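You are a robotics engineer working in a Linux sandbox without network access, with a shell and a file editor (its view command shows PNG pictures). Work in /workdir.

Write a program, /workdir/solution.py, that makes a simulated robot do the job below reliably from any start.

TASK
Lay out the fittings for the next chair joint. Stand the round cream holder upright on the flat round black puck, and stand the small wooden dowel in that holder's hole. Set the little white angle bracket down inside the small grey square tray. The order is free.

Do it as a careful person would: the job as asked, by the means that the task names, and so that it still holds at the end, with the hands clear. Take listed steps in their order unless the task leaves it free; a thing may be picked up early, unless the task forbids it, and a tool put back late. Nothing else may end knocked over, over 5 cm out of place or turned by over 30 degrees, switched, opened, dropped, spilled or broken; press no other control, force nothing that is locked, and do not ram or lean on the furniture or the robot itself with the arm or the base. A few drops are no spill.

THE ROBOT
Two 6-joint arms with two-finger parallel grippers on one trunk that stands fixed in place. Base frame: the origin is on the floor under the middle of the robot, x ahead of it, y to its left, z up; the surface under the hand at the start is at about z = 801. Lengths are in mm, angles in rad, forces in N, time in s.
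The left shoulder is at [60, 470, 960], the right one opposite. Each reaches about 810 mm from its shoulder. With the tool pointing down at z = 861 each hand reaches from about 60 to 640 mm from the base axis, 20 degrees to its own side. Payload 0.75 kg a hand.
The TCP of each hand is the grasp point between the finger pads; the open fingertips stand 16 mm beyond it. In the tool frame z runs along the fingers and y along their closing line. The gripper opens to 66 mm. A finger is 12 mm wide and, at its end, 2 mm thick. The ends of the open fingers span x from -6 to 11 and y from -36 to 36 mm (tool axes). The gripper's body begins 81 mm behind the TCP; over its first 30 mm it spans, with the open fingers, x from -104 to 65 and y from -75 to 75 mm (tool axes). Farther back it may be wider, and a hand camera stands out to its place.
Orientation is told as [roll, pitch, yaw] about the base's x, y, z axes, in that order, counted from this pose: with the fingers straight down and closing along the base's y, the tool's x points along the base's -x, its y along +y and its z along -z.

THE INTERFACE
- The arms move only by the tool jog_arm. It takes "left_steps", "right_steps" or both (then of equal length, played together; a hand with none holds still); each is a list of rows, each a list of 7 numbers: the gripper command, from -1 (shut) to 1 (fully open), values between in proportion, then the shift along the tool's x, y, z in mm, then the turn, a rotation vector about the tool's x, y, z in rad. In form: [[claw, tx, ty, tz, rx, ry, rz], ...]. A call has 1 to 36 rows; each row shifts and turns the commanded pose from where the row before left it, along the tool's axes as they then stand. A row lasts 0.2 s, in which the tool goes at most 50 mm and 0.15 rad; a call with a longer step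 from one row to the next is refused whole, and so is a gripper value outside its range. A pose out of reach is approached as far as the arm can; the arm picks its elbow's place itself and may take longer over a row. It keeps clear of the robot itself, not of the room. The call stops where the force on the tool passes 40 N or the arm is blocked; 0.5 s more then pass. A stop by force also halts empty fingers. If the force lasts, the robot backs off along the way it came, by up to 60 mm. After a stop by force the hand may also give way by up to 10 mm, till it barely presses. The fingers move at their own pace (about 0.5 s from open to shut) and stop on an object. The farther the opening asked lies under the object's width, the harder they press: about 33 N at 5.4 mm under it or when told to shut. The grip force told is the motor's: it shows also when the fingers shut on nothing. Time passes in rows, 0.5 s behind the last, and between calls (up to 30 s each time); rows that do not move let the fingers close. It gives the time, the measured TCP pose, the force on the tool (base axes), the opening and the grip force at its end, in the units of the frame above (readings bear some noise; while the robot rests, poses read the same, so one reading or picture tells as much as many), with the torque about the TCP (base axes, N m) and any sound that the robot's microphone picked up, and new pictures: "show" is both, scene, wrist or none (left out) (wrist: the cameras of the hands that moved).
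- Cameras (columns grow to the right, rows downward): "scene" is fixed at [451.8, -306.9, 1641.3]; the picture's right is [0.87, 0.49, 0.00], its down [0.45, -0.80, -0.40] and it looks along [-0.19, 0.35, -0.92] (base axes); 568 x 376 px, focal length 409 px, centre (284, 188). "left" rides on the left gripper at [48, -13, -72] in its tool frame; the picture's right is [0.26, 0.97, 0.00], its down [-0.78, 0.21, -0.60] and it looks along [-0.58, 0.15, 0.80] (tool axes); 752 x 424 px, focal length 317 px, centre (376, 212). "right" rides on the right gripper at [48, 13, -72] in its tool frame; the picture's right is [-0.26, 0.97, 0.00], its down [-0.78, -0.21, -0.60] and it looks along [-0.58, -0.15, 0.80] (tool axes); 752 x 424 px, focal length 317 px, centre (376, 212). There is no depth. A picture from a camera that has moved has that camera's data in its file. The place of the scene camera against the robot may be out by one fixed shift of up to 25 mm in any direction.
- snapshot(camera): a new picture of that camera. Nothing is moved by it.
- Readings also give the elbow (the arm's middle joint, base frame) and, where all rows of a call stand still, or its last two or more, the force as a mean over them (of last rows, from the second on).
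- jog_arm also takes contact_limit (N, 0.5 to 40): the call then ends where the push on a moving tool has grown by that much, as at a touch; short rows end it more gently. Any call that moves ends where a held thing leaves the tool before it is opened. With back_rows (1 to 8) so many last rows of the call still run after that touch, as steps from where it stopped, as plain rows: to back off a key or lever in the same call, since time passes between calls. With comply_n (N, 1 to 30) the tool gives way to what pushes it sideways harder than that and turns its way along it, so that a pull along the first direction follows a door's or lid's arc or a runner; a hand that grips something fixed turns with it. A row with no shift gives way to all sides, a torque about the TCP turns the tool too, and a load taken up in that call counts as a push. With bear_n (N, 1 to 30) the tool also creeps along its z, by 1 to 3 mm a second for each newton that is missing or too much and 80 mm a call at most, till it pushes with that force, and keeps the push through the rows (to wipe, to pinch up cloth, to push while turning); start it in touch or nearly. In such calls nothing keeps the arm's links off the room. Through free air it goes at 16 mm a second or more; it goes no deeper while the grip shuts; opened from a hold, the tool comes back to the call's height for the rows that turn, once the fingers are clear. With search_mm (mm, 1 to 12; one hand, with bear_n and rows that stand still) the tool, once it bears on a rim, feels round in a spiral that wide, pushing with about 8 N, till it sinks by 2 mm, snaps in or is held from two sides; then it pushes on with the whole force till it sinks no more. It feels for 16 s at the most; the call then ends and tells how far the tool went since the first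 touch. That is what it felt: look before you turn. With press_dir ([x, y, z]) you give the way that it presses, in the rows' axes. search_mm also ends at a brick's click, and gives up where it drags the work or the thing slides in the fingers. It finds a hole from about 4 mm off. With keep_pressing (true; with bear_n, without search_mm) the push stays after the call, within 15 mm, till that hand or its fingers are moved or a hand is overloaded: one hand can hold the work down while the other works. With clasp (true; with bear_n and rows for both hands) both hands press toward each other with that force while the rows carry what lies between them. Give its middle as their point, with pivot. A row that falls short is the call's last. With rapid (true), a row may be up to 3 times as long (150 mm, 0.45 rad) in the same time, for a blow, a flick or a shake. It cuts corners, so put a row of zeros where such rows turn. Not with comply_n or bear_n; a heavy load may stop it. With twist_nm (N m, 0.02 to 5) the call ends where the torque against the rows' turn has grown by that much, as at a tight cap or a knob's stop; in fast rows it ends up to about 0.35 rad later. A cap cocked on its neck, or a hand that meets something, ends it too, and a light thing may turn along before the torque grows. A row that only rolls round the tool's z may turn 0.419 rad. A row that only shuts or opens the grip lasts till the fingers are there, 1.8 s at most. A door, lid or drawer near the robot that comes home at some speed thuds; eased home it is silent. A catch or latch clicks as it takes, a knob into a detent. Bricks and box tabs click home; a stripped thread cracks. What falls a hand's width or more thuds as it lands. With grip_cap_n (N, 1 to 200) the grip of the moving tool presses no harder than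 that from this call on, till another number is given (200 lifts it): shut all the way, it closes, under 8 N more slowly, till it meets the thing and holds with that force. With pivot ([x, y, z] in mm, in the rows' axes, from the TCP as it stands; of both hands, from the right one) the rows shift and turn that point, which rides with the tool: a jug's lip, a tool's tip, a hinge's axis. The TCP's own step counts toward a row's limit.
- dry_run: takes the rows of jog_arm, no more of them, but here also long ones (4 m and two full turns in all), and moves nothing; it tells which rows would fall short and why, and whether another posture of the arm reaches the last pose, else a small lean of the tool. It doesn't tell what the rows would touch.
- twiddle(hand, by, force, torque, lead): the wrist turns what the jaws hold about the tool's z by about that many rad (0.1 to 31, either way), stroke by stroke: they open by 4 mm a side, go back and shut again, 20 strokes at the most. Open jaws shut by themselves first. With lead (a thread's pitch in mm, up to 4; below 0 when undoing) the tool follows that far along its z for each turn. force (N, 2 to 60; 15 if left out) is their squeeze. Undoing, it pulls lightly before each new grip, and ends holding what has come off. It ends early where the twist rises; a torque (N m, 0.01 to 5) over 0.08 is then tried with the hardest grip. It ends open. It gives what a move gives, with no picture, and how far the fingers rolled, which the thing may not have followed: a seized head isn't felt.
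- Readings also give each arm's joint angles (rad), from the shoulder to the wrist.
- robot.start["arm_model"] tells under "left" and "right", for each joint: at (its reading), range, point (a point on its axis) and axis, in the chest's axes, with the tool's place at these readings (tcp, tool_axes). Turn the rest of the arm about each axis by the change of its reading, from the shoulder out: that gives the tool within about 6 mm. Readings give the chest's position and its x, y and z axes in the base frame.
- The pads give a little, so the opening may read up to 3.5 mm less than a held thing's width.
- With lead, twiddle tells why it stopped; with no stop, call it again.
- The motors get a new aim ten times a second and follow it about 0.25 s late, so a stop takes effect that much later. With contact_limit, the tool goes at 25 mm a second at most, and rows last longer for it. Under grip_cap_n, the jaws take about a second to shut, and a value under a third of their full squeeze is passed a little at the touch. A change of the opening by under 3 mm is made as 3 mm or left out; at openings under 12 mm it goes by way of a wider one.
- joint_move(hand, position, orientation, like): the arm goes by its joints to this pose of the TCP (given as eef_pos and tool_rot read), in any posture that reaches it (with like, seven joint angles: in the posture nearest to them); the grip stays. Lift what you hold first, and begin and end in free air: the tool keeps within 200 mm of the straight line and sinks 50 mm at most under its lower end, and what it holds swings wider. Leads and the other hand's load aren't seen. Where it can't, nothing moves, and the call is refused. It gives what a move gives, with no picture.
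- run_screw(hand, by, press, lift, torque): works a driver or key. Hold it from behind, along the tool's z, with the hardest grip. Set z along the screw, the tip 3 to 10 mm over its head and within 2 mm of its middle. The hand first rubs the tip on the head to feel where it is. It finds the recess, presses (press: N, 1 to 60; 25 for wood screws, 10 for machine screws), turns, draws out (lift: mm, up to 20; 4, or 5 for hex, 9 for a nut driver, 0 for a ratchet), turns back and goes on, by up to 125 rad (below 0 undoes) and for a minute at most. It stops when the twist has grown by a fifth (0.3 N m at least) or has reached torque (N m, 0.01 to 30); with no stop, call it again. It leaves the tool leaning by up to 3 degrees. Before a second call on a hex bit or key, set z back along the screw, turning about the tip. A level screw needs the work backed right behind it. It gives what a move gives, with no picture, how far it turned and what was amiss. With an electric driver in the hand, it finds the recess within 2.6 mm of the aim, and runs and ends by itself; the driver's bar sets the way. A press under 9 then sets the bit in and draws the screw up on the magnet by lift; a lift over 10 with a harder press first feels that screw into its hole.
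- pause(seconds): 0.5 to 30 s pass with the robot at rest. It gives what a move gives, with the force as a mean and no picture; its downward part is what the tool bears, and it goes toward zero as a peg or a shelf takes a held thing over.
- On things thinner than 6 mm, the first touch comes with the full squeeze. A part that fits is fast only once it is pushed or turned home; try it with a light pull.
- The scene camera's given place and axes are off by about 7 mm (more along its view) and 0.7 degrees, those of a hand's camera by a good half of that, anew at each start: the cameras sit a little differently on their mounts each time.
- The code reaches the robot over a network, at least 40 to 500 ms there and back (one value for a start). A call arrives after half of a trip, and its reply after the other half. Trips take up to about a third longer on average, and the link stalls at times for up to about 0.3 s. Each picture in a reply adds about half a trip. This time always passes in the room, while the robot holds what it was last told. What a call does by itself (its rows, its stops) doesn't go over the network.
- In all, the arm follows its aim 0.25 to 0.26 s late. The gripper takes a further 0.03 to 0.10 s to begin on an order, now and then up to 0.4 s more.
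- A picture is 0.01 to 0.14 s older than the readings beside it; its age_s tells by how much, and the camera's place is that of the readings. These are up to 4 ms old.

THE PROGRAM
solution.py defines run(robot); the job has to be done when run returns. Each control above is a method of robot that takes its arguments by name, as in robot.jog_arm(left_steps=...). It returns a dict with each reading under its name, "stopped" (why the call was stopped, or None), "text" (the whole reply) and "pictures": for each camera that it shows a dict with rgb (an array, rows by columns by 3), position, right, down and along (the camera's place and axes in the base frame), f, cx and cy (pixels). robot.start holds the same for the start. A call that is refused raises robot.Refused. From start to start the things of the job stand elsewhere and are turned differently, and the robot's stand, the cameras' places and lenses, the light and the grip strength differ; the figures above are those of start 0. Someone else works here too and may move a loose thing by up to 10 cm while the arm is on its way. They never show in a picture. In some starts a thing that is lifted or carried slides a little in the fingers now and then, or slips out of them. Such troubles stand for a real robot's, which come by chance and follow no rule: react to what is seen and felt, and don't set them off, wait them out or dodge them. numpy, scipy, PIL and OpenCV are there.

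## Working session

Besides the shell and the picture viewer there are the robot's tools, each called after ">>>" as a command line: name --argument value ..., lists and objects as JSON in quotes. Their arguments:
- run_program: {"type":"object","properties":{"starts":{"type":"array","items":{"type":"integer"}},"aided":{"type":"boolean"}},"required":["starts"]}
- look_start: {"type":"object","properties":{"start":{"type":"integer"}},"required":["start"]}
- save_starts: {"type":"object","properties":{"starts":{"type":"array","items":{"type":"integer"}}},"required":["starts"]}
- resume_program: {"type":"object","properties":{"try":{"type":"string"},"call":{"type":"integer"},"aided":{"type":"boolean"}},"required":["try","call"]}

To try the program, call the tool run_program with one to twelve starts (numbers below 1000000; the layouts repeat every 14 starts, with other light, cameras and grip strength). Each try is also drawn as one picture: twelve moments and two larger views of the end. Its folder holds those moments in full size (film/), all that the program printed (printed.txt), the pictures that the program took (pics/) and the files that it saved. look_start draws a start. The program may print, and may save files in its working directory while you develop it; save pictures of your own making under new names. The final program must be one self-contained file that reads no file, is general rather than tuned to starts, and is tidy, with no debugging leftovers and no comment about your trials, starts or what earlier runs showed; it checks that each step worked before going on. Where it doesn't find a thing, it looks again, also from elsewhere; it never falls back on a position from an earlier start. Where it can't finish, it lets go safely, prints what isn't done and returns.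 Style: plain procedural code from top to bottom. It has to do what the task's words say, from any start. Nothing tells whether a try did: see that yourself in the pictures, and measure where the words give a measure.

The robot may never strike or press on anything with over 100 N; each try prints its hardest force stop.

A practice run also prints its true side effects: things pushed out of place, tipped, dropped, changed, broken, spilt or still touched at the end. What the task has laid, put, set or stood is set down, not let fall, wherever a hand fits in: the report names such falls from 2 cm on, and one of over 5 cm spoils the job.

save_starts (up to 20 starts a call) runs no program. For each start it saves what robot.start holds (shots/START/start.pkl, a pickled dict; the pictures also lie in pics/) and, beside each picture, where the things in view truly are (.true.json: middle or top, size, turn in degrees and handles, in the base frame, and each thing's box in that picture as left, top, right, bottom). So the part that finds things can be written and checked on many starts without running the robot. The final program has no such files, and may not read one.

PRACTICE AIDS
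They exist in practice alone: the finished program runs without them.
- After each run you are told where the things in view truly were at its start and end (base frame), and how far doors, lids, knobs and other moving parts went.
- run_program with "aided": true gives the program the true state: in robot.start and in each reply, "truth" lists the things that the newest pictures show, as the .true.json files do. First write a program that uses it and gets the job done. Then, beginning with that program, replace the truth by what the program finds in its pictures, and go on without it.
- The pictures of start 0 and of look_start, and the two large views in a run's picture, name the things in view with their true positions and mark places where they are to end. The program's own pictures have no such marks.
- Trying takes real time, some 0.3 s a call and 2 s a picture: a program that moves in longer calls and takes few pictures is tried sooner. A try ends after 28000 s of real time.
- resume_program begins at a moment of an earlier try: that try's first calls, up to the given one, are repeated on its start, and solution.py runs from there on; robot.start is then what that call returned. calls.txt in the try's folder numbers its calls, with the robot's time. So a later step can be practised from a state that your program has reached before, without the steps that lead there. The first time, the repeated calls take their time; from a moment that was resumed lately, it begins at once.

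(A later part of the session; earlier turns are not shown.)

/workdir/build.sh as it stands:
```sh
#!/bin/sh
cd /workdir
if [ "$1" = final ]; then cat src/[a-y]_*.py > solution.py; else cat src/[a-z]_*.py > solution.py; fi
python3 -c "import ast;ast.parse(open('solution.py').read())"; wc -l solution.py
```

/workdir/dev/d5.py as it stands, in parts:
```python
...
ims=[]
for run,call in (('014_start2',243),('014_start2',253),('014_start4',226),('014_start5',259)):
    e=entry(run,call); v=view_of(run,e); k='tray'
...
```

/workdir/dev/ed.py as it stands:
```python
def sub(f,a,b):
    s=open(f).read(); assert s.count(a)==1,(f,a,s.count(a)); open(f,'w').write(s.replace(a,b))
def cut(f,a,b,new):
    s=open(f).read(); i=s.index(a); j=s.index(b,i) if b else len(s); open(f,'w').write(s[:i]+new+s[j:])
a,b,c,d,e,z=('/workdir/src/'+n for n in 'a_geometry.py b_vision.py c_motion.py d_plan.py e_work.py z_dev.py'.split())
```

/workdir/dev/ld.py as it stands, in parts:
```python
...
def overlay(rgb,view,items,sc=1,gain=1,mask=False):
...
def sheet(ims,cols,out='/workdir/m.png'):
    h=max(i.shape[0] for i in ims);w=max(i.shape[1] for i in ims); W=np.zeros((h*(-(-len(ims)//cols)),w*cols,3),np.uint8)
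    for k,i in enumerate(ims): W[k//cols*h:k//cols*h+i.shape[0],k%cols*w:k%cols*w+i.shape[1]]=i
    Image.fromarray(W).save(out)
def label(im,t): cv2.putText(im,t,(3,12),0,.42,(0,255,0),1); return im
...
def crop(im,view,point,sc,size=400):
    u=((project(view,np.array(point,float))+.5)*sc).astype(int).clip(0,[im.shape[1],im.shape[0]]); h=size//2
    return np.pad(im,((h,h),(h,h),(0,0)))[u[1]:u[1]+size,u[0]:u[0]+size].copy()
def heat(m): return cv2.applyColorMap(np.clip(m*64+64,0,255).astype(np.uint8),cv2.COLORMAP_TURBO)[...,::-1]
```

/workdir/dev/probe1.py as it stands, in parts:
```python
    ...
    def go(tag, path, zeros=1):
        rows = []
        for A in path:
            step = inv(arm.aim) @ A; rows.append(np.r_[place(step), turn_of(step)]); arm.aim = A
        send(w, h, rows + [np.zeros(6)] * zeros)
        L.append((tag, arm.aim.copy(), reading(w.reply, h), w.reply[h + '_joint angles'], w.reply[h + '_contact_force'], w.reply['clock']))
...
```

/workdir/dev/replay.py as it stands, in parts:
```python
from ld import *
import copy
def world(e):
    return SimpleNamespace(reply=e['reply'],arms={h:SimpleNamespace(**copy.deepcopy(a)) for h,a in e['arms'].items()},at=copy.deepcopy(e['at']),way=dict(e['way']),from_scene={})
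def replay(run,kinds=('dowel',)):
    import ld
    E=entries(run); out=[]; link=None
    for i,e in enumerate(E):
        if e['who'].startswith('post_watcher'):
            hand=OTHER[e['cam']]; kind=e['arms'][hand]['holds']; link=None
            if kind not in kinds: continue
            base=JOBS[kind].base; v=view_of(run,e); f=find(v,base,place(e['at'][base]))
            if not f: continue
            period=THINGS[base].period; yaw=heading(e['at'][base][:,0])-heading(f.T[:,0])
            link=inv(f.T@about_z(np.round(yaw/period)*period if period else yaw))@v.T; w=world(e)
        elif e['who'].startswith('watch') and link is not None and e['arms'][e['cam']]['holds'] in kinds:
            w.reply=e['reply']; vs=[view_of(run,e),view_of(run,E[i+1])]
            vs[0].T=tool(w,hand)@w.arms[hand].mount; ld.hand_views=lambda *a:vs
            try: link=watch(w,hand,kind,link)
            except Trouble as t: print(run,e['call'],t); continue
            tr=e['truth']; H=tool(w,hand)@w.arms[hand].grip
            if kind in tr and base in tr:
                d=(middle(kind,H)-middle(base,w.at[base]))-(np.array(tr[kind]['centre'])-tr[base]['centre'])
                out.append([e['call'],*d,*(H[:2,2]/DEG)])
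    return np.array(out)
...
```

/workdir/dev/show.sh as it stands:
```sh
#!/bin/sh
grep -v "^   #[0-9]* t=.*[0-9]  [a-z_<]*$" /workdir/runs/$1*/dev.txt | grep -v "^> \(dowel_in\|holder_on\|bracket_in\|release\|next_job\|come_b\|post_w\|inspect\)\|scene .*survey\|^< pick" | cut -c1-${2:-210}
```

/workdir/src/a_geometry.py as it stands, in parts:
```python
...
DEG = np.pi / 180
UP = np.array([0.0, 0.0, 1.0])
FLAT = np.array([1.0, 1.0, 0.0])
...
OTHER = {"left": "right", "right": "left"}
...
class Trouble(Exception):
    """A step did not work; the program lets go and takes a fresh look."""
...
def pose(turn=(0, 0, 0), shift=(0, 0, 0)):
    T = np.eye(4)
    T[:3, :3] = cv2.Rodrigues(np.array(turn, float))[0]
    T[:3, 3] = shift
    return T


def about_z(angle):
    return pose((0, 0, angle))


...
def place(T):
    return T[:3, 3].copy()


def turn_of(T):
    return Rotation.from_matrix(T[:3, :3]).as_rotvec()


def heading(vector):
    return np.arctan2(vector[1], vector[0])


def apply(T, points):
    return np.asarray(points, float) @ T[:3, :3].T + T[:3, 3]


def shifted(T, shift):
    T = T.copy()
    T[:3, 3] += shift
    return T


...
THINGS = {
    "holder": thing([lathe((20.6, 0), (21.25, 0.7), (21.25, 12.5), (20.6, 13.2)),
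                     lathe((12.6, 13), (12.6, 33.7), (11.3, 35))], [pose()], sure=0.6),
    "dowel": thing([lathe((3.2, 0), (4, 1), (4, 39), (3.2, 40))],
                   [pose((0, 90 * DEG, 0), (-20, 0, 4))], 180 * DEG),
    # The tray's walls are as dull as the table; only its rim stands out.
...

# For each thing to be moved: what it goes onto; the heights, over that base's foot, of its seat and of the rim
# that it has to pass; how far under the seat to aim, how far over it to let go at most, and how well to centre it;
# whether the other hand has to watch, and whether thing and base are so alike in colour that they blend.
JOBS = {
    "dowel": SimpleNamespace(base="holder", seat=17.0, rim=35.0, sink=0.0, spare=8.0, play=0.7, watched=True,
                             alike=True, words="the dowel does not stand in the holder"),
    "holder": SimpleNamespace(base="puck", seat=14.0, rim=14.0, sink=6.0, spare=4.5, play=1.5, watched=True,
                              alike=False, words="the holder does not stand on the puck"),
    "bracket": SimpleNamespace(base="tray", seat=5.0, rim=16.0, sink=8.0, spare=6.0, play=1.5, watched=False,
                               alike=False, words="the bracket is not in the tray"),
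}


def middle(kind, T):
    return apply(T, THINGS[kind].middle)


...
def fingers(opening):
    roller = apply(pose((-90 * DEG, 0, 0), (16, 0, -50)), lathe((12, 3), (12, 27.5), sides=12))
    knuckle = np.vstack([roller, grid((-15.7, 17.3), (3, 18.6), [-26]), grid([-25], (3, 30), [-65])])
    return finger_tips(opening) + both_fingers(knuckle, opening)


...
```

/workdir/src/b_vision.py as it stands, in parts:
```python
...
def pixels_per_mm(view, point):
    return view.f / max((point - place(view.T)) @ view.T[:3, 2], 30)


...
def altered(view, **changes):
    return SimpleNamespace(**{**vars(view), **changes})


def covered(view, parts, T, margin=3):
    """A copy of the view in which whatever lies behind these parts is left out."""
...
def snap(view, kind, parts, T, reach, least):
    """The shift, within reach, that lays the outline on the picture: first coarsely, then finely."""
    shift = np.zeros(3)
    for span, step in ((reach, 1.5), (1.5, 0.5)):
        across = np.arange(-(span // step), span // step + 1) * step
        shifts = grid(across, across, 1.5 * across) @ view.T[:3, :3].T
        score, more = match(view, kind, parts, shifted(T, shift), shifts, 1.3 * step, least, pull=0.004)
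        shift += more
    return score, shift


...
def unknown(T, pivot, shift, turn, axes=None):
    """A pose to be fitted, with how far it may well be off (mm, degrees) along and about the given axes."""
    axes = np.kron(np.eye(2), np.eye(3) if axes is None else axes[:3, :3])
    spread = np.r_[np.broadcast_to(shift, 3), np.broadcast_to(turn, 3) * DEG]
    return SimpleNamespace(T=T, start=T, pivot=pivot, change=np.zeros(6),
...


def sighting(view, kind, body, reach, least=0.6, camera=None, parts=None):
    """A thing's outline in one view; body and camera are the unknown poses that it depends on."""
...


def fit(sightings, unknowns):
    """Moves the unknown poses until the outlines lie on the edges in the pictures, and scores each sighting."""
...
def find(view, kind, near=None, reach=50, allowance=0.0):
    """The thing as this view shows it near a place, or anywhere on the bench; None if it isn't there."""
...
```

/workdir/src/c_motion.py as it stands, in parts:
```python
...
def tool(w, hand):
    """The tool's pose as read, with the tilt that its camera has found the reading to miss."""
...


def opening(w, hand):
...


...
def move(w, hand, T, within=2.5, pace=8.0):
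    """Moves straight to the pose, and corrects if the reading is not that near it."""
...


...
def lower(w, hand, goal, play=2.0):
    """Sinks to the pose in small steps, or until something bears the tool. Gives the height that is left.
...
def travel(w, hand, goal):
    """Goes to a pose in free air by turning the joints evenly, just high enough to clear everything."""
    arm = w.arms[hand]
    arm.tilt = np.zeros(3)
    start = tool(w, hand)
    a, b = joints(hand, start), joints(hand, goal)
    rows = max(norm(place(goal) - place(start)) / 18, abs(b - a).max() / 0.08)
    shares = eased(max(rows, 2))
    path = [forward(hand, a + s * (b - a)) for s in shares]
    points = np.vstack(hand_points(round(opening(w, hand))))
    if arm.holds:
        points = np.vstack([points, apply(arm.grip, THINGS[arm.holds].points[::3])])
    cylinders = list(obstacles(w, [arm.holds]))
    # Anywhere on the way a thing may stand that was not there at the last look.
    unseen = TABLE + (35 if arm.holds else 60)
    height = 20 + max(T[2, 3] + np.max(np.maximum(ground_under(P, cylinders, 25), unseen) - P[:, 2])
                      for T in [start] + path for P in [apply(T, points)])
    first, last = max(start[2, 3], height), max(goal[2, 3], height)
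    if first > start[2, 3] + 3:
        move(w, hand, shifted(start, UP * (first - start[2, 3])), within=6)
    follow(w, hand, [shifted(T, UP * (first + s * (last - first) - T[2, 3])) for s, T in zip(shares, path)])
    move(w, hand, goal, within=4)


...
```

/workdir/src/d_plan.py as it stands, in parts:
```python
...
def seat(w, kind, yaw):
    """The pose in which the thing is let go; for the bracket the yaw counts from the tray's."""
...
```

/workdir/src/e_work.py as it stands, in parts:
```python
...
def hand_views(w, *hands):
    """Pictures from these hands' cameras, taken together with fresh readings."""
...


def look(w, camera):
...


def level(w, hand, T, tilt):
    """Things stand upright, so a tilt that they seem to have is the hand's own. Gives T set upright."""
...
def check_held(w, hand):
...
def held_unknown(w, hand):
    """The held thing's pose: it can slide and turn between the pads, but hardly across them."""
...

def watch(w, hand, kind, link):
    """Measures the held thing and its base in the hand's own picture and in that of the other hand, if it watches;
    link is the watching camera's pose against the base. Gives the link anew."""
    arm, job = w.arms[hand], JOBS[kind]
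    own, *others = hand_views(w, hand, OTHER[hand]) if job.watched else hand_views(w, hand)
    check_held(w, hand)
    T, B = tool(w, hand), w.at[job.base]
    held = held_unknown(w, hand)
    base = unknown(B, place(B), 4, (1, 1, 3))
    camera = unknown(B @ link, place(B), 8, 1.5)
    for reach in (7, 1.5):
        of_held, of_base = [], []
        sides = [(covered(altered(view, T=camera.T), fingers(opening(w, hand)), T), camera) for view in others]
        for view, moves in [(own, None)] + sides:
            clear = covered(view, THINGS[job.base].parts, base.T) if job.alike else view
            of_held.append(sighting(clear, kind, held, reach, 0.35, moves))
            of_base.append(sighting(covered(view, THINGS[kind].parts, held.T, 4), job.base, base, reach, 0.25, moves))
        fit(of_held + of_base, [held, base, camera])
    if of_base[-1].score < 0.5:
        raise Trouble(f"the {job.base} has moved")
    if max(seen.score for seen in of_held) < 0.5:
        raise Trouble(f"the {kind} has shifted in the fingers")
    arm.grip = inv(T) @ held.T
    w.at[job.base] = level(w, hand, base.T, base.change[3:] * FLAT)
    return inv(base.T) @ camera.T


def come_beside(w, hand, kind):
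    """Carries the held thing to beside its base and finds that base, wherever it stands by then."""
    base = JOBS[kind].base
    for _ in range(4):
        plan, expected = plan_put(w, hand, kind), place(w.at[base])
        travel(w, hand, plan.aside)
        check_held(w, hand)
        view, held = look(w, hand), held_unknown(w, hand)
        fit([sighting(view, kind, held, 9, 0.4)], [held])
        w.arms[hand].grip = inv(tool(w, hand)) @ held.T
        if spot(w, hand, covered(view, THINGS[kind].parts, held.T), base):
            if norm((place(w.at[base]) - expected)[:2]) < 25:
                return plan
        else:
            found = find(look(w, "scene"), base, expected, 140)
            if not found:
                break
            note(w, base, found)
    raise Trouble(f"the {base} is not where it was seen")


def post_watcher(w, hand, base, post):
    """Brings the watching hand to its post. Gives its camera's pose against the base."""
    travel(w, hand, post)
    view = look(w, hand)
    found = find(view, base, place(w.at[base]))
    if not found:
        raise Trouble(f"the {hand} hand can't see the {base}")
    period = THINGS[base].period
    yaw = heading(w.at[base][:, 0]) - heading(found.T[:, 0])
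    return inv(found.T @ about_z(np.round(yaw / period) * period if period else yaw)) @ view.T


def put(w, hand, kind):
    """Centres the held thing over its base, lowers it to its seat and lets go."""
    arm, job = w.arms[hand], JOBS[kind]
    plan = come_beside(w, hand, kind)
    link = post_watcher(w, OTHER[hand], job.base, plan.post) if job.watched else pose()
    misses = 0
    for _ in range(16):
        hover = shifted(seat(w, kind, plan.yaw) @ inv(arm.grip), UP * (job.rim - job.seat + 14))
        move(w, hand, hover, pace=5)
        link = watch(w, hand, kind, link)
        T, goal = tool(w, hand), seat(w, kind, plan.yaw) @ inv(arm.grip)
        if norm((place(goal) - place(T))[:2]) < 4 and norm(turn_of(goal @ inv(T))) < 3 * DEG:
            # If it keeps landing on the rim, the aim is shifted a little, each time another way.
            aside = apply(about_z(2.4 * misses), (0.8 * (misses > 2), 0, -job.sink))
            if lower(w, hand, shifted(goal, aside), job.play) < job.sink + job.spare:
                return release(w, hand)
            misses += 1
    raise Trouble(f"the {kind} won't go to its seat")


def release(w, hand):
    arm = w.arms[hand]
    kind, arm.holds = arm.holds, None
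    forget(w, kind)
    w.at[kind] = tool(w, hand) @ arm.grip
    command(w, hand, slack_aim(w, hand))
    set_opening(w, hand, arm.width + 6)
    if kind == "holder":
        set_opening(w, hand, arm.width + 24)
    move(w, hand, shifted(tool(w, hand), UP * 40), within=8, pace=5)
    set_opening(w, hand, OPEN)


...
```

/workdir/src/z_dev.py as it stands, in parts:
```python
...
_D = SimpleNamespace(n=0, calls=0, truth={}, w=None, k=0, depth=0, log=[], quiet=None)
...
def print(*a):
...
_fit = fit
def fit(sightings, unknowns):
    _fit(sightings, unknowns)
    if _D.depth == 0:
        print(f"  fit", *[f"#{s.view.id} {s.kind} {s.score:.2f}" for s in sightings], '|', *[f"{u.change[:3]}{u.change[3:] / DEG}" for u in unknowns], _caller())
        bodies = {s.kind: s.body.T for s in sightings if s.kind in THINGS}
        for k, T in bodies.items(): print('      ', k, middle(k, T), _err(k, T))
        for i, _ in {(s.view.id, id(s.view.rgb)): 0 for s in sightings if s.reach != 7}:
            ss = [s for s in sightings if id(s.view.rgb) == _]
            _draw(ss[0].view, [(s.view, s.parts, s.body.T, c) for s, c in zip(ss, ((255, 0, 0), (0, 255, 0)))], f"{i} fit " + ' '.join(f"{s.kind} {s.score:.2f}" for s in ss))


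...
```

```bash
cd /workdir/dev; python3 - <<'E'
from replay import *
for r in ('014_start2','015_start13','015_start16','015_start14'): print(r); print(replay(r))
print(replay('014_start5',('holder',)))
E
cd ..; dev/show.sh 015_start16 220 | awk '/^> put/{n++} n==1' | head -40
```

```text
014_start2
[[ 52.    -1.43 -10.44  -5.76   1.39  -1.03]
 [ 54.    -0.79  -0.71  -0.71  -0.13   0.04]
 [ 56.     0.18   0.38  -0.94  -0.17  -0.54]]
015_start13
[[ 64.     1.48  -7.43  -4.     0.12  -1.75]
 [ 66.     2.34  -9.09  -4.36  -0.1    0.09]
 [ 98.    -0.29  -0.25  -1.     0.48  -2.24]
 [101.    -0.39   0.89  -0.82   0.2    0.03]
 [127.    -0.16   1.12  -0.71   0.37   0.48]
 [157.    -0.45   0.55  -0.03   0.18  -0.15]]
015_start16
[[ 48.   -10.16 -10.82   4.11  -0.13   0.63]
 [ 80.    -9.59 -10.85   4.66   0.17  -0.2 ]
 [101.   -10.17  -0.79   5.    -0.3   -0.81]
 [104.   -10.46   0.37   4.57  -0.6   -0.1 ]
 [124.   -10.51   0.24   5.14  -0.06   0.07]
 [154.   -10.16   0.11   4.61  -0.19   0.29]
 [174.   -10.93  -0.03   4.59   0.02   0.11]
 [195.    -9.93   0.52   4.66  -0.    -0.09]
 [218.   -10.33  -0.33   4.09  -0.29  -0.13]
 [237.   -11.45   0.75   4.5   -0.26   0.09]
 [262.   -10.11   0.76   4.69  -0.05  -0.35]
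 [278.   -10.81   0.68   3.9   -0.25  -0.17]
 [296.    -9.94   1.26   4.49  -0.01   0.  ]
 [321.     0.07   0.76  -1.02  -0.38   0.48]
 [323.     0.13   0.21  -0.06  -0.06   0.01]]
015_start14
[[ 40.    -0.07   1.53   0.14   0.65   0.26]
 [ 67.    -0.46   1.15   0.42  -0.48  -0.78]
 [ 90.     0.03   1.03   0.42  -0.71  -0.08]
 [119.    -0.05   1.98   0.25  -0.28  -0.41]
 [140.    -0.3    1.93   0.33  -0.62   0.08]
 [168.    -0.11   1.47  -0.02  -0.72  -0.07]
 [188.    -0.94   2.23   0.3   -0.28  -0.16]]
[[150.    -6.41   3.44   5.79   0.35  -0.38]
 [154.    -0.65   0.74   0.34   0.56  -0.71]
 [157.    -1.18   0.29   0.02   0.8   -0.11]]
> put left dowel
  fit #40 dowel 0.99 | [ 0.1  0.4 -0.2][-0.2 -0.1  0. ] come_beside<put
       dowel [319.2  16.8 882.8] true [310.  13. 879.] err [9.2 3.8 3.8]
  find #40 left holder 0.1s 0.81 way 0 [410.  -65.9 822.9] tilt [-0.7  1.4 -0. ] true [399. -82. 819.] err [11.  16.1  3.9] spot<come_beside<put
  fit #43 dowel 0.99 | [ 0.   0.1 -0.1][-0.6  0.  -0. ] come_beside<put
       dowel [327.8  40.3 888.4] true [319.  36. 884.] err [8.8 4.3 4.4]
  find #43 left holder 0.1s 0.85 way 0 [414.3 -69.2 822.7] tilt [-1.2  1.4  0. ] true [399. -82. 819.] err [15.3 12.8  3.7] spot<come_beside<put
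  find #46 right holder 0.0s 0.85 way 0 [386.9 -80.1 821.6] tilt [ 0.9 -1.5  0. ] true [399. -82. 819.] err [-12.1   1.9   2.6] post_watcher<put
  fit #48 dowel 0.97 #48 dowel -0.00 #48 holder -0.05 #48 holder 0.83 | [ 0.   0.1 -0. ][-0.5  0.1  0. ] [ 0.7  0.1 -0. ][-0.   0.2  0.2] [-2.7 -0.5  0.1][ 0.1 -0.4 -0. ] watch<put
       dowel [415.1 -69.  874.4] true [407. -73. 867.] err [8.1 4.  7.4]
       holder [417.1 -67.2 822.2] true [399. -82. 819.] err [18.1 14.8  3.2]
  fit #48 dowel 0.97 #48 dowel -0.00 #48 holder -0.05 #48 holder 0.83 | [ 0.   0.1 -0. ][-0.4  0.1  0. ] [ 0.7  0.1 -0. ][-0.   0.2  0.3] [-2.7 -0.5  0. ][ 0.1 -0.4 -0.1] watch<put
       dowel [415.1 -69.  874.4] true [407. -73. 867.] err [8.1 4.  7.4]
       holder [417.1 -67.2 822.2] true [399. -82. 819.] err [18.1 14.8  3.2]
   #76 lower [418.3 -57.6 862.5] 3.0/31.6 3.3/31.6 2.1/31.6 1.0/30.8 1.6/30.5 2.1/30.3 1.3/28.6 0.9/26.2 1.2/25.8 1.2/25.9 1.1/26.0 0.6/26.6 1.0/27.0 0.8/25.8 0.6/25.1 0.8/23.7 1.2/22.6 0.4/22.0 0.7/21.9 1.0/21.9 1.1/21.
  fit #80 dowel 0.86 #80 dowel -0.02 #80 holder -0.06 #80 holder 0.81 | [0.  0.  0.4][ 0.5 -0.1 -0. ] [0.2 0.3 0.5][ 0.1 -0.1  0.9] [-0.8 -1.3 -2. ][-0.2  0.1 -0.2] watch<put
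       dowel [415.9 -67.8 873.4] true [407. -72. 865.] err [8.9 4.2 8.4]
       holder [417.5 -66.9 822.7] true [399. -82. 819.] err [18.5 15.1  3.7]
  fit #80 dowel 0.86 #80 dowel -0.02 #80 holder -0.07 #80 holder 0.82 | [0.  0.  0.4][ 0.4 -0.1 -0. ] [0.2 0.3 0.5][ 0.1 -0.1  0.9] [-0.8 -1.3 -2. ][-0.2  0.1 -0.2] watch<put
       dowel [415.9 -67.8 873.3] true [407. -72. 865.] err [8.9 4.2 8.3]
       holder [417.5 -66.9 822.7] true [399. -82. 819.] err [18.5 15.1  3.7]
   #99 lower [418.4 -57.4 862.6] 1.7/28.0 1.6/27.1 0.3/27.1 0.7/27.2 0.9/27.5 1.5/23.8 1.6/23.4 1.6/21.8 1.1/22.1 1.7/21.9 1.8/21.9 1.6/22.1 1.4/21.6 1.2/21.4 0.8/21.4 0.3/21.3 0.3/21.1 0.5/21.1 0.6/21.2 F [-5.3, 2.8, 5.
  fit #101 dowel 0.98 #101 dowel 0.95 #101 holder 0.06 #101 holder 0.82 | [-0.1  1.6  0.7][1.5 0.1 0. ] [-0.4 -7.   0. ][ 0.3 -0.   0.7] [ 0.4 -8.  -0.6][ 0.5  0.  -0.2] watch<put
       dowel [418.9 -66.1 874.7] true [410. -72. 866.] err [8.9 5.9 8.7]
       holder [417.1 -74.1 822.8] true [398. -81. 819.] err [19.1  6.9  3.8]
  fit #101 dowel 0.98 #101 dowel 0.96 #101 holder 0.06 #101 holder 0.82 | [-0.1  1.6  0.7][1.3 0.1 0. ] [-0.3 -7.  -0.1][ 0.3 -0.   0.7] [ 0.2 -8.  -0.6][ 0.5 -0.  -0.2] watch<put
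       dowel [418.9 -66.1 874.7] true [410. -72. 866.] err [8.9 5.9 8.7]
       holder [417.1 -74.1 822.7] true [398. -81. 819.] err [19.1  6.9  3.7]
  fit #104 dowel 0.98 #104 dowel 0.95 #104 holder 0.08 #104 holder 0.80 | [ 0.   0.1 -0.1][-0.4  0.1  0. ] [ 0.2 -0.7  0.3][0.1 0.  0.6] [-0.6 -0.7  0.6][-0.1  0.  -0.2] watch<put
       dowel [417.8 -74.8 874.7] true [409. -81. 866.] err [8.8 6.2 8.7]
       holder [417.2 -75.2 823.1] true [398. -81. 819.] err [19.2  5.8  4.1]
  fit #104 dowel 0.98 #104 dowel 0.95 #104 holder 0.08 #104 holder 0.79 | [ 0.   0.1 -0.1][-0.4  0.1 -0. ] [ 0.2 -0.6  0.2][0.1 0.  0.1] [-0.9 -0.6  0.8][-0.1  0.  -0. ] watch<put
       dowel [417.8 -74.8 874.7] true [409. -81. 866.] err [8.8 6.2 8.7]
       holder [417.3 -75.2 823. ] true [398. -81. 819.] err [19.3  5.8  4. ]
   #122 lower [418.4 -67.2 862.1] 0.8/30.0 0.8/29.7 0.8/29.7 0.8/29.3 0.5/28.8 0.2/28.7 0.3/26.4 0.6/25.2 0.8/22.2 0.8/22.2 0.7/22.1 0.7/22.1 0.8/22.1 0.7/22.1 0.6/22.1 0.2/21.9 0.6/21.8 0.7/21.8 F [-3.2, 3.1, 8.0] put
  fit #124 dowel 0.98 #124 dowel 0.95 #124 holder 0.03 #124 holder 0.79 | [-0.  -0.1  0. ][0.2 0.1 0. ] [ 0.1 -0.3 -0.2][-0.  -0.1  0.2] [-1.2 -0.3 -0.1][-0.1  0.3 -0. ] watch<put
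       dowel [417.7 -75.3 875.1] true [409. -81. 866.] err [8.7 5.7 9.1]
       holder [417.3 -75.5 822.8] true [398. -81. 819.] err [19.3  5.5  3.8]
  fit #124 dowel 0.98 #124 dowel 0.96 #124 holder 0.03 #124 holder 0.79 | [-0.  -0.1 -0. ][0.2 0.1 0. ] [ 0.  -0.3 -0.2][-0.  -0.1  0. ] [-1.1 -0.4 -0.2][-0.1  0.2 -0. ] watch<put
       dowel [417.7 -75.3 875.1] true [409. -81. 866.] err [8.7 5.7 9.1]
```

```bash
cd /workdir/dev; cat > rv.py <<'E'
# rv.py run:call[:kind] ... : replays watch up to that call and draws both views
import ld
from replay import *
ims=[]; _fit=ld.fit; last=[]
def myfit(S,U):
    _fit(S,U)
    if len(U)==3: last.append((S,U))
ld.fit=myfit
for spec in sys.argv[1:]:
    run,call,*k=spec.split(':'); k=k[0] if k else 'dowel'; last.clear()
    o=replay(run,(k,),int(call)); print(spec,o[-1] if len(o) else '')
    S,U=last[-1]; n=len(S)//2
    for i in range(n):
        h,b=S[i],S[n+i]; v=b.view; c=(middle(h.kind,h.body.T)+middle(b.kind,b.body.T))/2; sc=np.clip(4.5/pixels_per_mm(v,c),1,5)
        items=[(h.parts,h.body.T,(255,0,0)),(b.parts,b.body.T,(0,255,0))]
        ims.append(label(crop(overlay(v.rgb,v,items,sc=sc,gain=1.1,mask=True),v,c,sc,480),f'{spec} {h.score:.2f} {b.score:.2f}'))
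        if i==0: ims.append(crop(overlay(heat(v.maps[b.kind]),v,items[1:],sc=sc,gain=1.0),v,c,sc,480))
sheet(ims,3)
E
sed -i "s/^def replay(run,kinds=('dowel',)):/def replay(run,kinds=('dowel',),until=1e9):/; s/^    for i,e in enumerate(E):/    for i,e in enumerate(E):\n        if e['call']>until: break/" replay.py
python3 rv.py 015_start14:140 015_start16:124 015_start13:66
```

```text
015_start14:140 [140.    -0.3    1.93   0.33  -0.62   0.08]
015_start16:124 [124.   -10.51   0.24   5.14  -0.06   0.07]
015_start13:66 [66.    2.34 -9.09 -4.36 -0.1   0.09]
```

View /workdir/m.png

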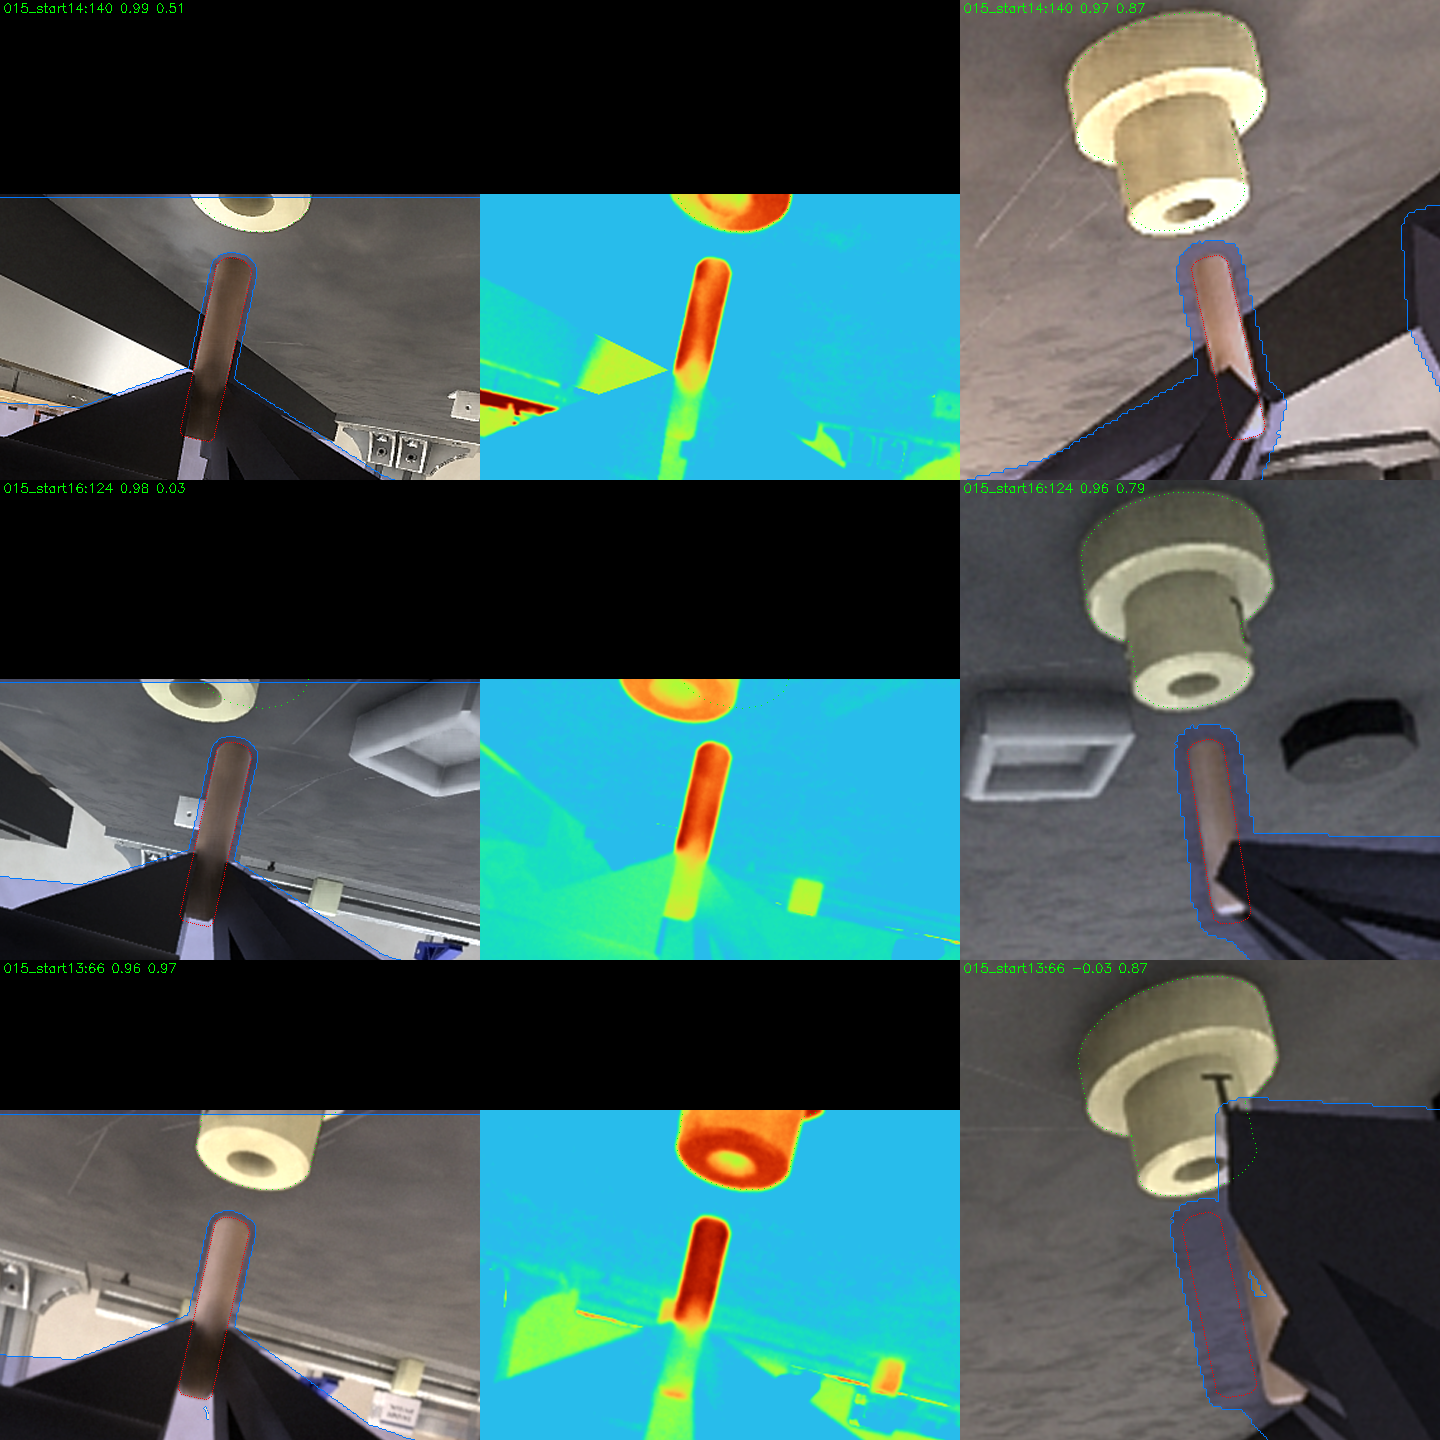

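```bash
cd /workdir/dev; python3 - <<'E'
from ed import *
sub(b,'''    shift = np.zeros(3)
    for span, step in ((reach, 1.5), (1.5, 0.5)):''','''    shift, coarse = np.zeros(3), max(reach / 7, 1.5)
    for span, step in ((reach, coarse), (coarse, coarse / 3)):''')
sub(b,'np.arange(-(span // step), span // step + 1) * step','np.arange(-round(span / step), round(span / step) + 1) * step')
cut(a,'# For each thing to be moved','def middle','''# For each thing to be moved: what it goes onto; the heights, over that base's foot, of its seat and of the rim
# that it has to pass; how far under the seat to aim, how far over it to let go at most, and how well to centre it;
# whether the other hand has to watch, and whether the hand's own camera sees the base past what it holds.
JOBS = {
    "dowel": SimpleNamespace(base="holder", seat=17.0, rim=35.0, sink=0.0, spare=8.0, play=0.7, watched=True,
                             sees_base=True, words="the dowel does not stand in the holder"),
    "holder": SimpleNamespace(base="puck", seat=14.0, rim=14.0, sink=6.0, spare=4.5, play=1.5, watched=True,
                              sees_base=False, words="the holder does not stand on the puck"),
    "bracket": SimpleNamespace(base="tray", seat=5.0, rim=16.0, sink=8.0, spare=6.0, play=1.5, watched=False,
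                               sees_base=True, words="the bracket is not in the tray"),
}


''')
cut(e,'def watch','def come_beside','''def watch(w, hand, kind, link):
    """Measures the held thing and its base in the hand's own picture and in that of the other hand, if it watches;
    link is the watching camera's pose against the base. Gives the link anew, and whether all was seen."""
    arm, job = w.arms[hand], JOBS[kind]
    own, *others = hand_views(w, hand, OTHER[hand]) if job.watched else hand_views(w, hand)
    check_held(w, hand)
    T, B = tool(w, hand), w.at[job.base]
    held = held_unknown(w, hand)
    base = unknown(B, place(B), 4, (1, 1, 3))
    camera = unknown(B @ link, place(B), 8, 1.5)
    for reach in (17, 6, 1.5):
        of_held, of_base = [], []
        sides = [(covered(altered(view, T=camera.T), fingers(opening(w, hand)), T), camera) for view in others]
        for view, moves in [(own, None)] + sides:
            # The dowel's outline is lost in front of the holder, which is much the same colour.
            clear = covered(view, THINGS[job.base].parts, base.T) if kind == "dowel" else view
            of_held.append(sighting(clear, kind, held, reach, 0.35, moves))
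            if moves or job.sees_base:
                behind = covered(view, THINGS[kind].parts, held.T, 4)
                of_base.append(sighting(behind, job.base, base, reach, 0.25 if moves else 0.2, moves))
        fit(of_held + of_base, [held, base, camera])
    if of_base[-1].score < 0.5:
        raise Trouble(f"the {job.base} has moved")
    if max(seen.score for seen in of_held) < 0.5:
        raise Trouble(f"the {kind} has shifted in the fingers")
    arm.grip = inv(T) @ held.T
    w.at[job.base] = level(w, hand, base.T, base.change[3:] * FLAT)
    return inv(base.T) @ camera.T, min(seen.score for seen in of_held + of_base) > 0.45


''')
cut(e,'def post_watcher','def release','''def post_watcher(w, hand, base, post):
    """Brings the watching hand to its post, as seen by its own camera. Gives that camera's pose against the base."""
    travel(w, hand, post)
    expected = place(w.at[base])
    for first in (True, False):
        view = look(w, hand)
        found = find(view, base, expected)
        if not found:
            raise Trouble(f"the {hand} hand can't see the {base}")
        if not first or norm(place(found.T) - expected) < 12:
            break
        move(w, hand, shifted(post, place(found.T) - expected), within=5)
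    period = THINGS[base].period
    yaw = heading(w.at[base][:, 0]) - heading(found.T[:, 0])
    return inv(found.T @ about_z(np.round(yaw / period) * period if period else yaw)) @ view.T


def put(w, hand, kind):
    """Centres the held thing over its base, lowers it to its seat and lets go."""
    arm, job = w.arms[hand], JOBS[kind]
    plan = come_beside(w, hand, kind)
    link = post_watcher(w, OTHER[hand], job.base, plan.post) if job.watched else pose()
    misses = 0
    for clearance in [18] + [10] * 18:
        move(w, hand, shifted(seat(w, kind, plan.yaw) @ inv(arm.grip), UP * (job.rim - job.seat + clearance)), pace=5)
        link, all_seen = watch(w, hand, kind, link)
        T, goal = tool(w, hand), seat(w, kind, plan.yaw) @ inv(arm.grip)
        miss = place(T) - place(goal) - UP * (job.rim - job.seat + 10)
        if all_seen and norm(miss) < 5 and norm(turn_of(goal @ inv(T))) < 3 * DEG:
            # If it keeps landing on the rim, the aim is shifted a little, each time another way.
            aside = apply(about_z(2.4 * misses), (0.8 * (misses > 2), 0, -job.sink))
            if lower(w, hand, shifted(goal, aside), job.play) < job.sink + job.spare:
                return release(w, hand)
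            misses += 1
    raise Trouble(f"the {kind} won't go to its seat")


''')
sub(z,'if s.reach != 7}','if s.reach not in (17, 6)}')
sub(z,"    if _D.depth == 0:\n","    if _D.depth == 0 and sightings[0].reach not in (17, 6):\n")
sub('replay.py','try: link=watch(','try: link,ok=watch(')
sub('replay.py','*(H[:2,2]/DEG)])','*(H[:2,2]/DEG),ok])')
sub('rv.py','n=len(S)//2\n    for i in range(n):\n        h,b=S[i],S[n+i]; v=b.view;','n=(len(S)+1)//2\n    for i in range(n):\n        h,b=S[i],S[min(n+i,len(S)-1)]; v=b.view if len(S)%2==0 or i else h.view;')
E
time python3 replay.py dowel 014 015;  time python3 replay.py holder 014 015
```

```text
014_start1 6 mean [-0.55  0.04  0.24  0.75 -0.37  1.  ] sd [0.38 0.32 0.33]
014_start2 3 mean [-1.1  -0.04 -0.76 -0.11 -0.49  1.  ] sd [0.63 0.33 0.22]
014_start3 2 mean [-0.65 -0.02 -0.12  0.1   1.19  1.  ] sd [0.1  0.3  0.28]
014_start4 2 mean [-0.78  0.51 -0.43  0.54 -0.1   0.5 ] sd [0.35 0.3  0.13]
014_start5 3 mean [-0.45  0.22 -0.16 -0.08  0.26  1.  ] sd [0.38 0.04 0.14]
014_start6 2 mean [ 0.85 -0.35 -0.06 -0.1  -1.33  1.  ] sd [0.38 0.06 0.16]
015_start10 2 mean [-0.51 -0.33  0.13  1.71  1.97  0.5 ] sd [0.04 0.28 0.15]
015_start11 2 mean [-0.35  0.53  0.3   0.07  0.45  0.  ] sd [0.24 0.52 0.08]
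015_start12 2 mean [-1.11  0.81 -0.15  0.56  0.55  1.  ] sd [0.07 0.24 0.17]
015_start13 6 mean [ 0.39 -2.34 -1.79  0.2  -0.69  0.5 ] sd [1.06 4.1  1.65]
015_start14 7 mean [-0.27  1.61  0.25 -0.35 -0.16  0.86] sd [0.31 0.41 0.15]
015_start15 7 mean [-0.55 -0.29 -0.07 -0.27 -0.33  1.  ] sd [0.17 0.47 0.22]
015_start16 15 mean [-0.51  0.34 -0.47 -0.9   0.06  1.  ] sd [0.51 0.48 0.31]
015_start17 4 mean [-0.34  0.86  0.21  1.15  0.87  1.  ] sd [0.23 0.43 0.34]
015_start18 2 mean [-0.39 -0.58 -0.31  0.01  1.58  1.  ] sd [0.23 0.35 0.02]
015_start7 3 mean [ 0.14 -0.36 -0.5   0.24  0.18  1.  ] sd [0.08 0.22 0.11]
015_start8 2 mean [-0.34 -0.65 -0.49  0.04 -0.36  1.  ] sd [0.19 0.6  0.29]
015_start9 2 mean [-0.33 -0.33  0.06  0.67  0.93  1.  ] sd [0.31 0.53 0.13]
rms [0.59 0.8  0.53]
014_start1 2 mean [ 3.65  1.81 -1.73 -0.33  0.37  1.  ] sd [0.53 0.03 0.32]
014_start2 2 mean [ 0.24 -0.79  0.04  0.82  0.58  1.  ] sd [0.08 0.4  0.35]
014_start3 2 mean [-0.98  3.95  1.06 -0.18  0.62  1.  ] sd [0.44 0.22 0.41]
014_start4 2 mean [ 1.48  5.65 -1.52 -0.07 -0.1   1.  ] sd [0.27 0.1  0.01]
014_start5 3 mean [ 0.32  1.51 -0.84  0.39 -0.79  1.  ] sd [0.48 0.47 0.3 ]
014_start6 2 mean [ 1.51 -6.35 -1.54  0.12  0.06  1.  ] sd [0.05 0.77 0.24]
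015_start10 2 mean [-0.19 -0.27  0.38 -0.23  0.23  1.  ] sd [0.38 0.44 0.03]
015_start11 2 mean [ 4.08 -1.61 -2.13  0.33  0.48  1.  ] sd [0.29 0.73 0.29]
015_start12 2 mean [-0.23 -0.61 -0.58  0.34  0.55  1.  ] sd [0.15 0.03 0.04]
015_start13 2 mean [-1.73 -0.97  0.73  0.57 -1.79  1.  ] sd [0.11 0.07 0.08]
015_start14 2 mean [ 3.57 -1.71 -2.61 -0.12 -0.12  1.  ] sd [0.23 0.07 0.12]
015_start15 2 mean [ 2.34  6.53 -2.53  0.31 -0.28  1.  ] sd [0.47 0.12 0.08]
015_start16 2 mean [0.13 0.01 0.21 1.19 0.48 1.  ] sd [0.35 0.29 0.29]
015_start17 3 mean [-1.23  1.15  0.8  -0.12 -0.66  1.  ] sd [0.86 1.03 0.41]
015_start18 2 mean [ 2.1   5.33 -2.47  0.02 -0.55  1.  ] sd [0.6  0.44 0.3 ]
015_start7 2 mean [-3.07 -0.57  1.29  0.29 -1.78  1.  ] sd [0.01 0.2  0.33]
015_start8 3 mean [ 0.44 -0.51 -0.74  1.    0.65  1.  ] sd [0.73 0.95 0.3 ]
015_start9 2 mean [ 0.85  2.16 -1.52  0.59 -0.69  1.  ] sd [0.16 0.27 0.3 ]
rms [2.02 3.15 1.48]
real	0m19.902s
user	0m20.276s
sys	0m0.527s

real	0m12.110s
user	0m12.338s
sys	0m0.257s
```

```bash
cd /workdir/dev; python3 - <<'E'
from ed import *
sub(e,'''            if moves or job.sees_base:
                behind = covered(view, THINGS[kind].parts, held.T, 4)
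                of_base.append(sighting(behind, job.base, base, reach, 0.25 if moves else 0.2, moves))
''','''            behind = covered(view, THINGS[kind].parts, held.T, 4)
            of_base.append(sighting(behind, job.base, base, reach, 0.25 if moves else 0.2, moves))
''')
sub('replay.py','import copy','''import copy,ld
_f=ld.fit; SC=[]
def _fit(S,U):
    _f(S,U); SC[:]=[s.score for s in S]
ld.fit=_fit''')
sub('replay.py',',ok])',',ok,*SC])')
E
time python3 replay.py holder 014 015; python3 rv.py 014_start6:1000:holder 015_start15:1000:holder 014_start5:150:holder
```

```text
014_start1 2 mean [ 0.08  0.46 -0.09 -0.3   0.4   1.    0.86  0.85  0.75  0.99] sd [0.11 0.25 0.08]
014_start2 2 mean [-0.44  0.16 -0.02  0.94  0.43  1.    0.9   0.8   0.91  0.99] sd [0.18 0.04 0.15]
014_start3 2 mean [ 0.39 -0.92 -0.03 -0.18  0.61  1.    0.9   0.8   0.9   0.98] sd [0.34 0.28 0.18]
014_start4 2 mean [-0.25  0.68  0.18 -0.1  -0.41  1.    0.86  0.68  0.99  0.96] sd [0.13 0.14 0.09]
014_start5 3 mean [-0.75  0.49  0.    0.39 -0.95  1.    0.87  0.83  0.8   0.99] sd [0.54 0.4  0.22]
014_start6 2 mean [-1.38 -0.72  0.08  0.39  0.23  1.    0.94  0.72  0.87  0.98] sd [0.22 0.44 0.03]
015_start10 2 mean [-0.5  -0.47  0.68 -0.44 -0.06  1.    0.86  0.83  0.9   0.99] sd [0.36 0.31 0.05]
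015_start11 2 mean [ 0.96 -1.07 -0.88  0.22  0.86  1.    0.91  0.71  0.86  0.98] sd [0.75 0.5  0.41]
015_start12 2 mean [-0.84 -0.54 -0.52  0.02  0.35  1.    0.9   0.87  0.97  0.99] sd [0.2  0.01 0.01]
015_start13 2 mean [-0.64  0.29  0.13  0.57 -1.5   1.    0.92  0.76  0.86  1.  ] sd [0.24 0.23 0.01]
015_start14 2 mean [-0.93 -1.37 -0.96  0.08 -0.62  1.    0.87  0.89  0.94  0.99] sd [0.24 0.08 0.1 ]
015_start15 2 mean [ 0.2   0.47 -0.19  0.44 -0.51  1.    0.87  0.64  0.84  0.98] sd [0.18 0.34 0.02]
015_start16 2 mean [-0.43  0.29  0.16  0.94  0.77  1.    0.89  0.79  0.97  0.98] sd [0.39 0.15 0.47]
015_start17 3 mean [-0.35 -0.67  0.14 -0.49 -0.76  1.    0.89  0.79  0.95  0.99] sd [0.43 0.34 0.79]
015_start18 2 mean [ 0.25  0.34  0.46 -0.13 -0.76  1.    0.81  0.76  0.99  0.98] sd [0.47 0.26 0.03]
015_start7 2 mean [-0.04  0.54  0.03  0.41 -1.61  1.    0.9   0.83  0.96  0.98] sd [0.06 0.21 0.32]
015_start8 3 mean [ 0.31 -0.23  0.03  0.64  1.03  1.    0.82  0.71  0.71  0.98] sd [0.54 0.56 0.34]
015_start9 2 mean [ 0.01  0.49 -0.31  0.4  -0.81  1.    0.9   0.61  0.99  0.99] sd [0.17 0.12 0.07]
rms [0.6  0.64 0.4 ]
014_start6:1000:holder [138.    -1.16  -0.28   0.11  -0.23  -0.31   1.     0.94   0.78   0.92   0.97]
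015_start15:1000:holder [307.     0.02   0.82  -0.21   0.59  -0.48   1.     0.88   0.68   0.87   0.98]
014_start5:150:holder [150.    -0.06   0.96  -0.29   0.08  -1.1    1.     0.86   0.8    0.67   0.98]
real	0m14.236s
user	0m14.561s
sys	0m0.287s
```

View /workdir/m.png

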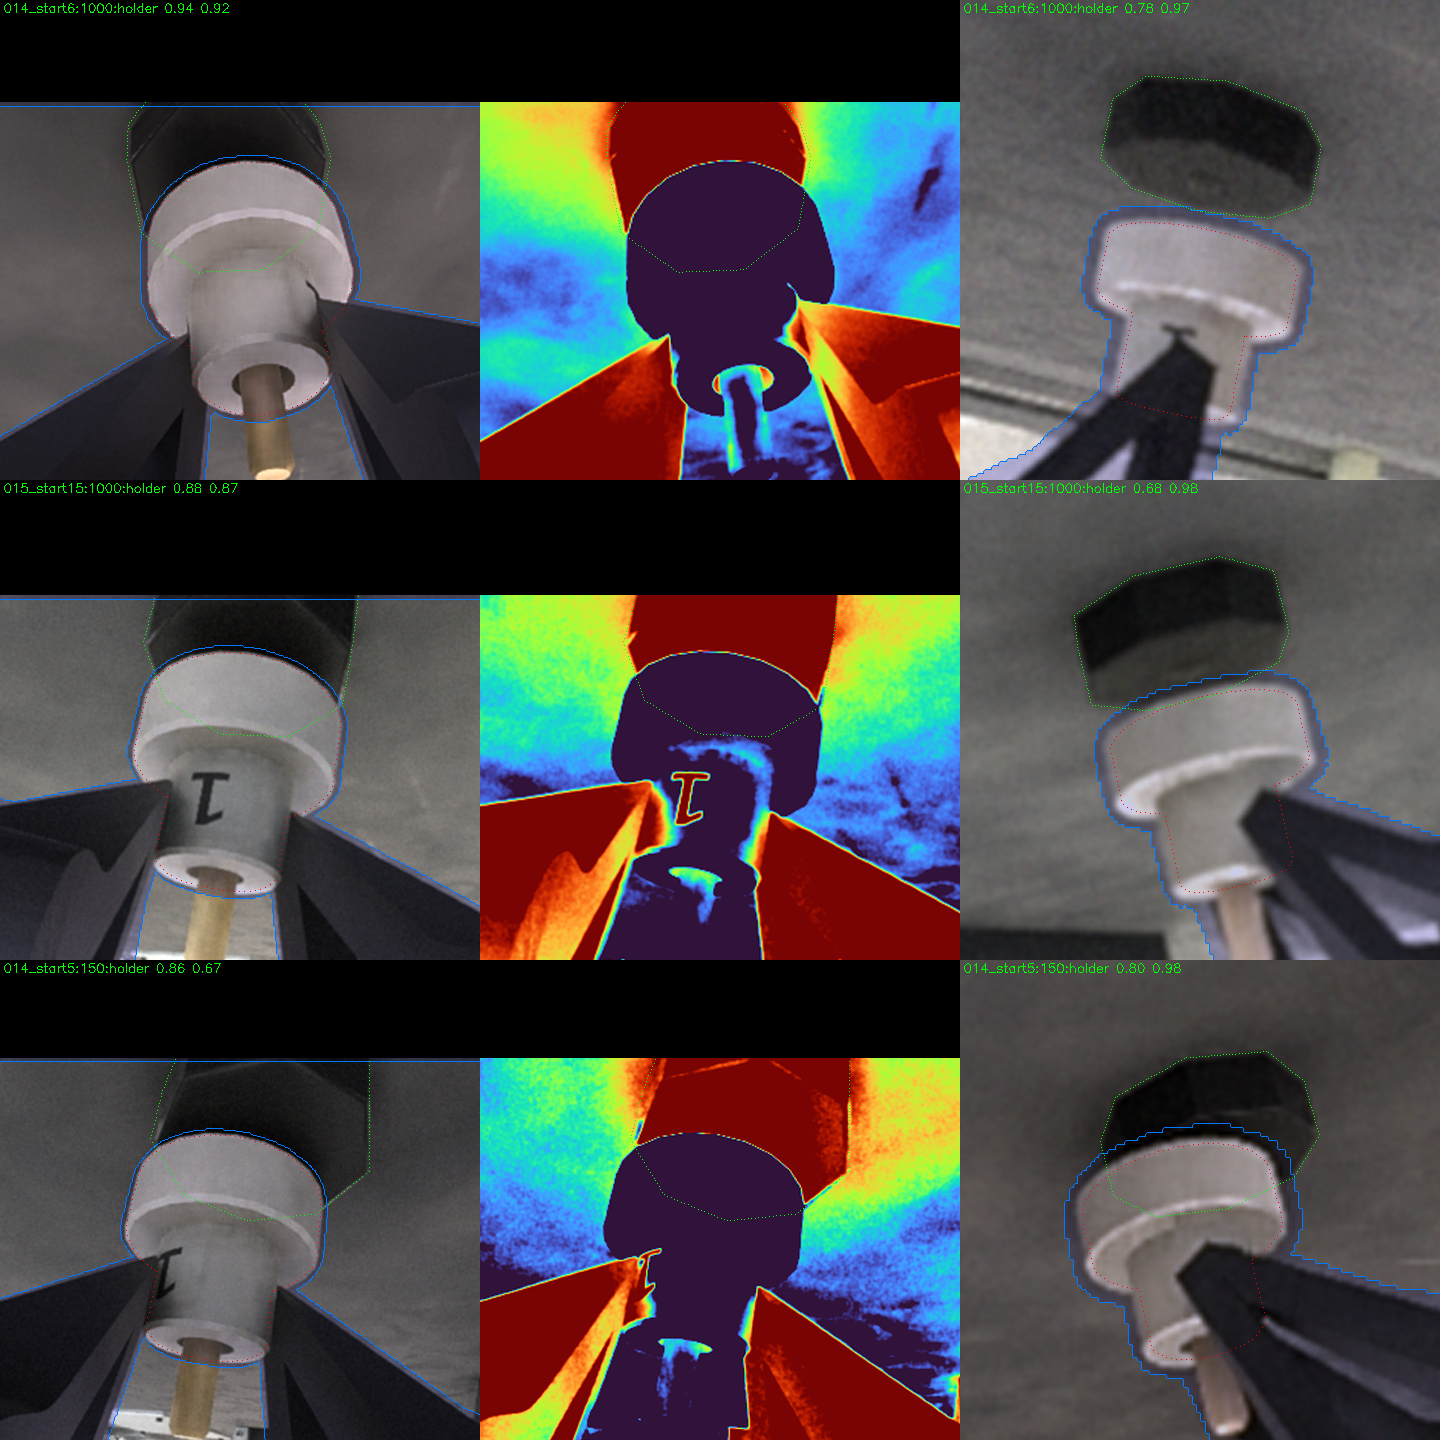

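```bash
cd /workdir/dev; python3 - <<'E'
from ed import *
cut(a,'# For each thing to be moved','def middle','''# For each thing to be moved: what it goes onto; the heights, over that base's foot, of its seat and of the rim
# that it has to pass; how far under the seat to aim, how far over it to let go at most, and how well to centre it;
# and whether the other hand has to watch.
JOBS = {
    "dowel": SimpleNamespace(base="holder", seat=17.0, rim=35.0, sink=0.0, spare=8.0, play=0.7, watched=True,
                             words="the dowel does not stand in the holder"),
    "holder": SimpleNamespace(base="puck", seat=14.0, rim=14.0, sink=6.0, spare=4.5, play=1.5, watched=True,
                              words="the holder does not stand on the puck"),
    "bracket": SimpleNamespace(base="tray", seat=5.0, rim=16.0, sink=8.0, spare=6.0, play=1.5, watched=False,
                               words="the bracket is not in the tray"),
}


''')
sub(c,'(35 if arm.holds else 60)','(JOBS[arm.holds].rim if arm.holds else 60)')
E
cd ..; ./build.sh
```

```text
1308 solution.py
```

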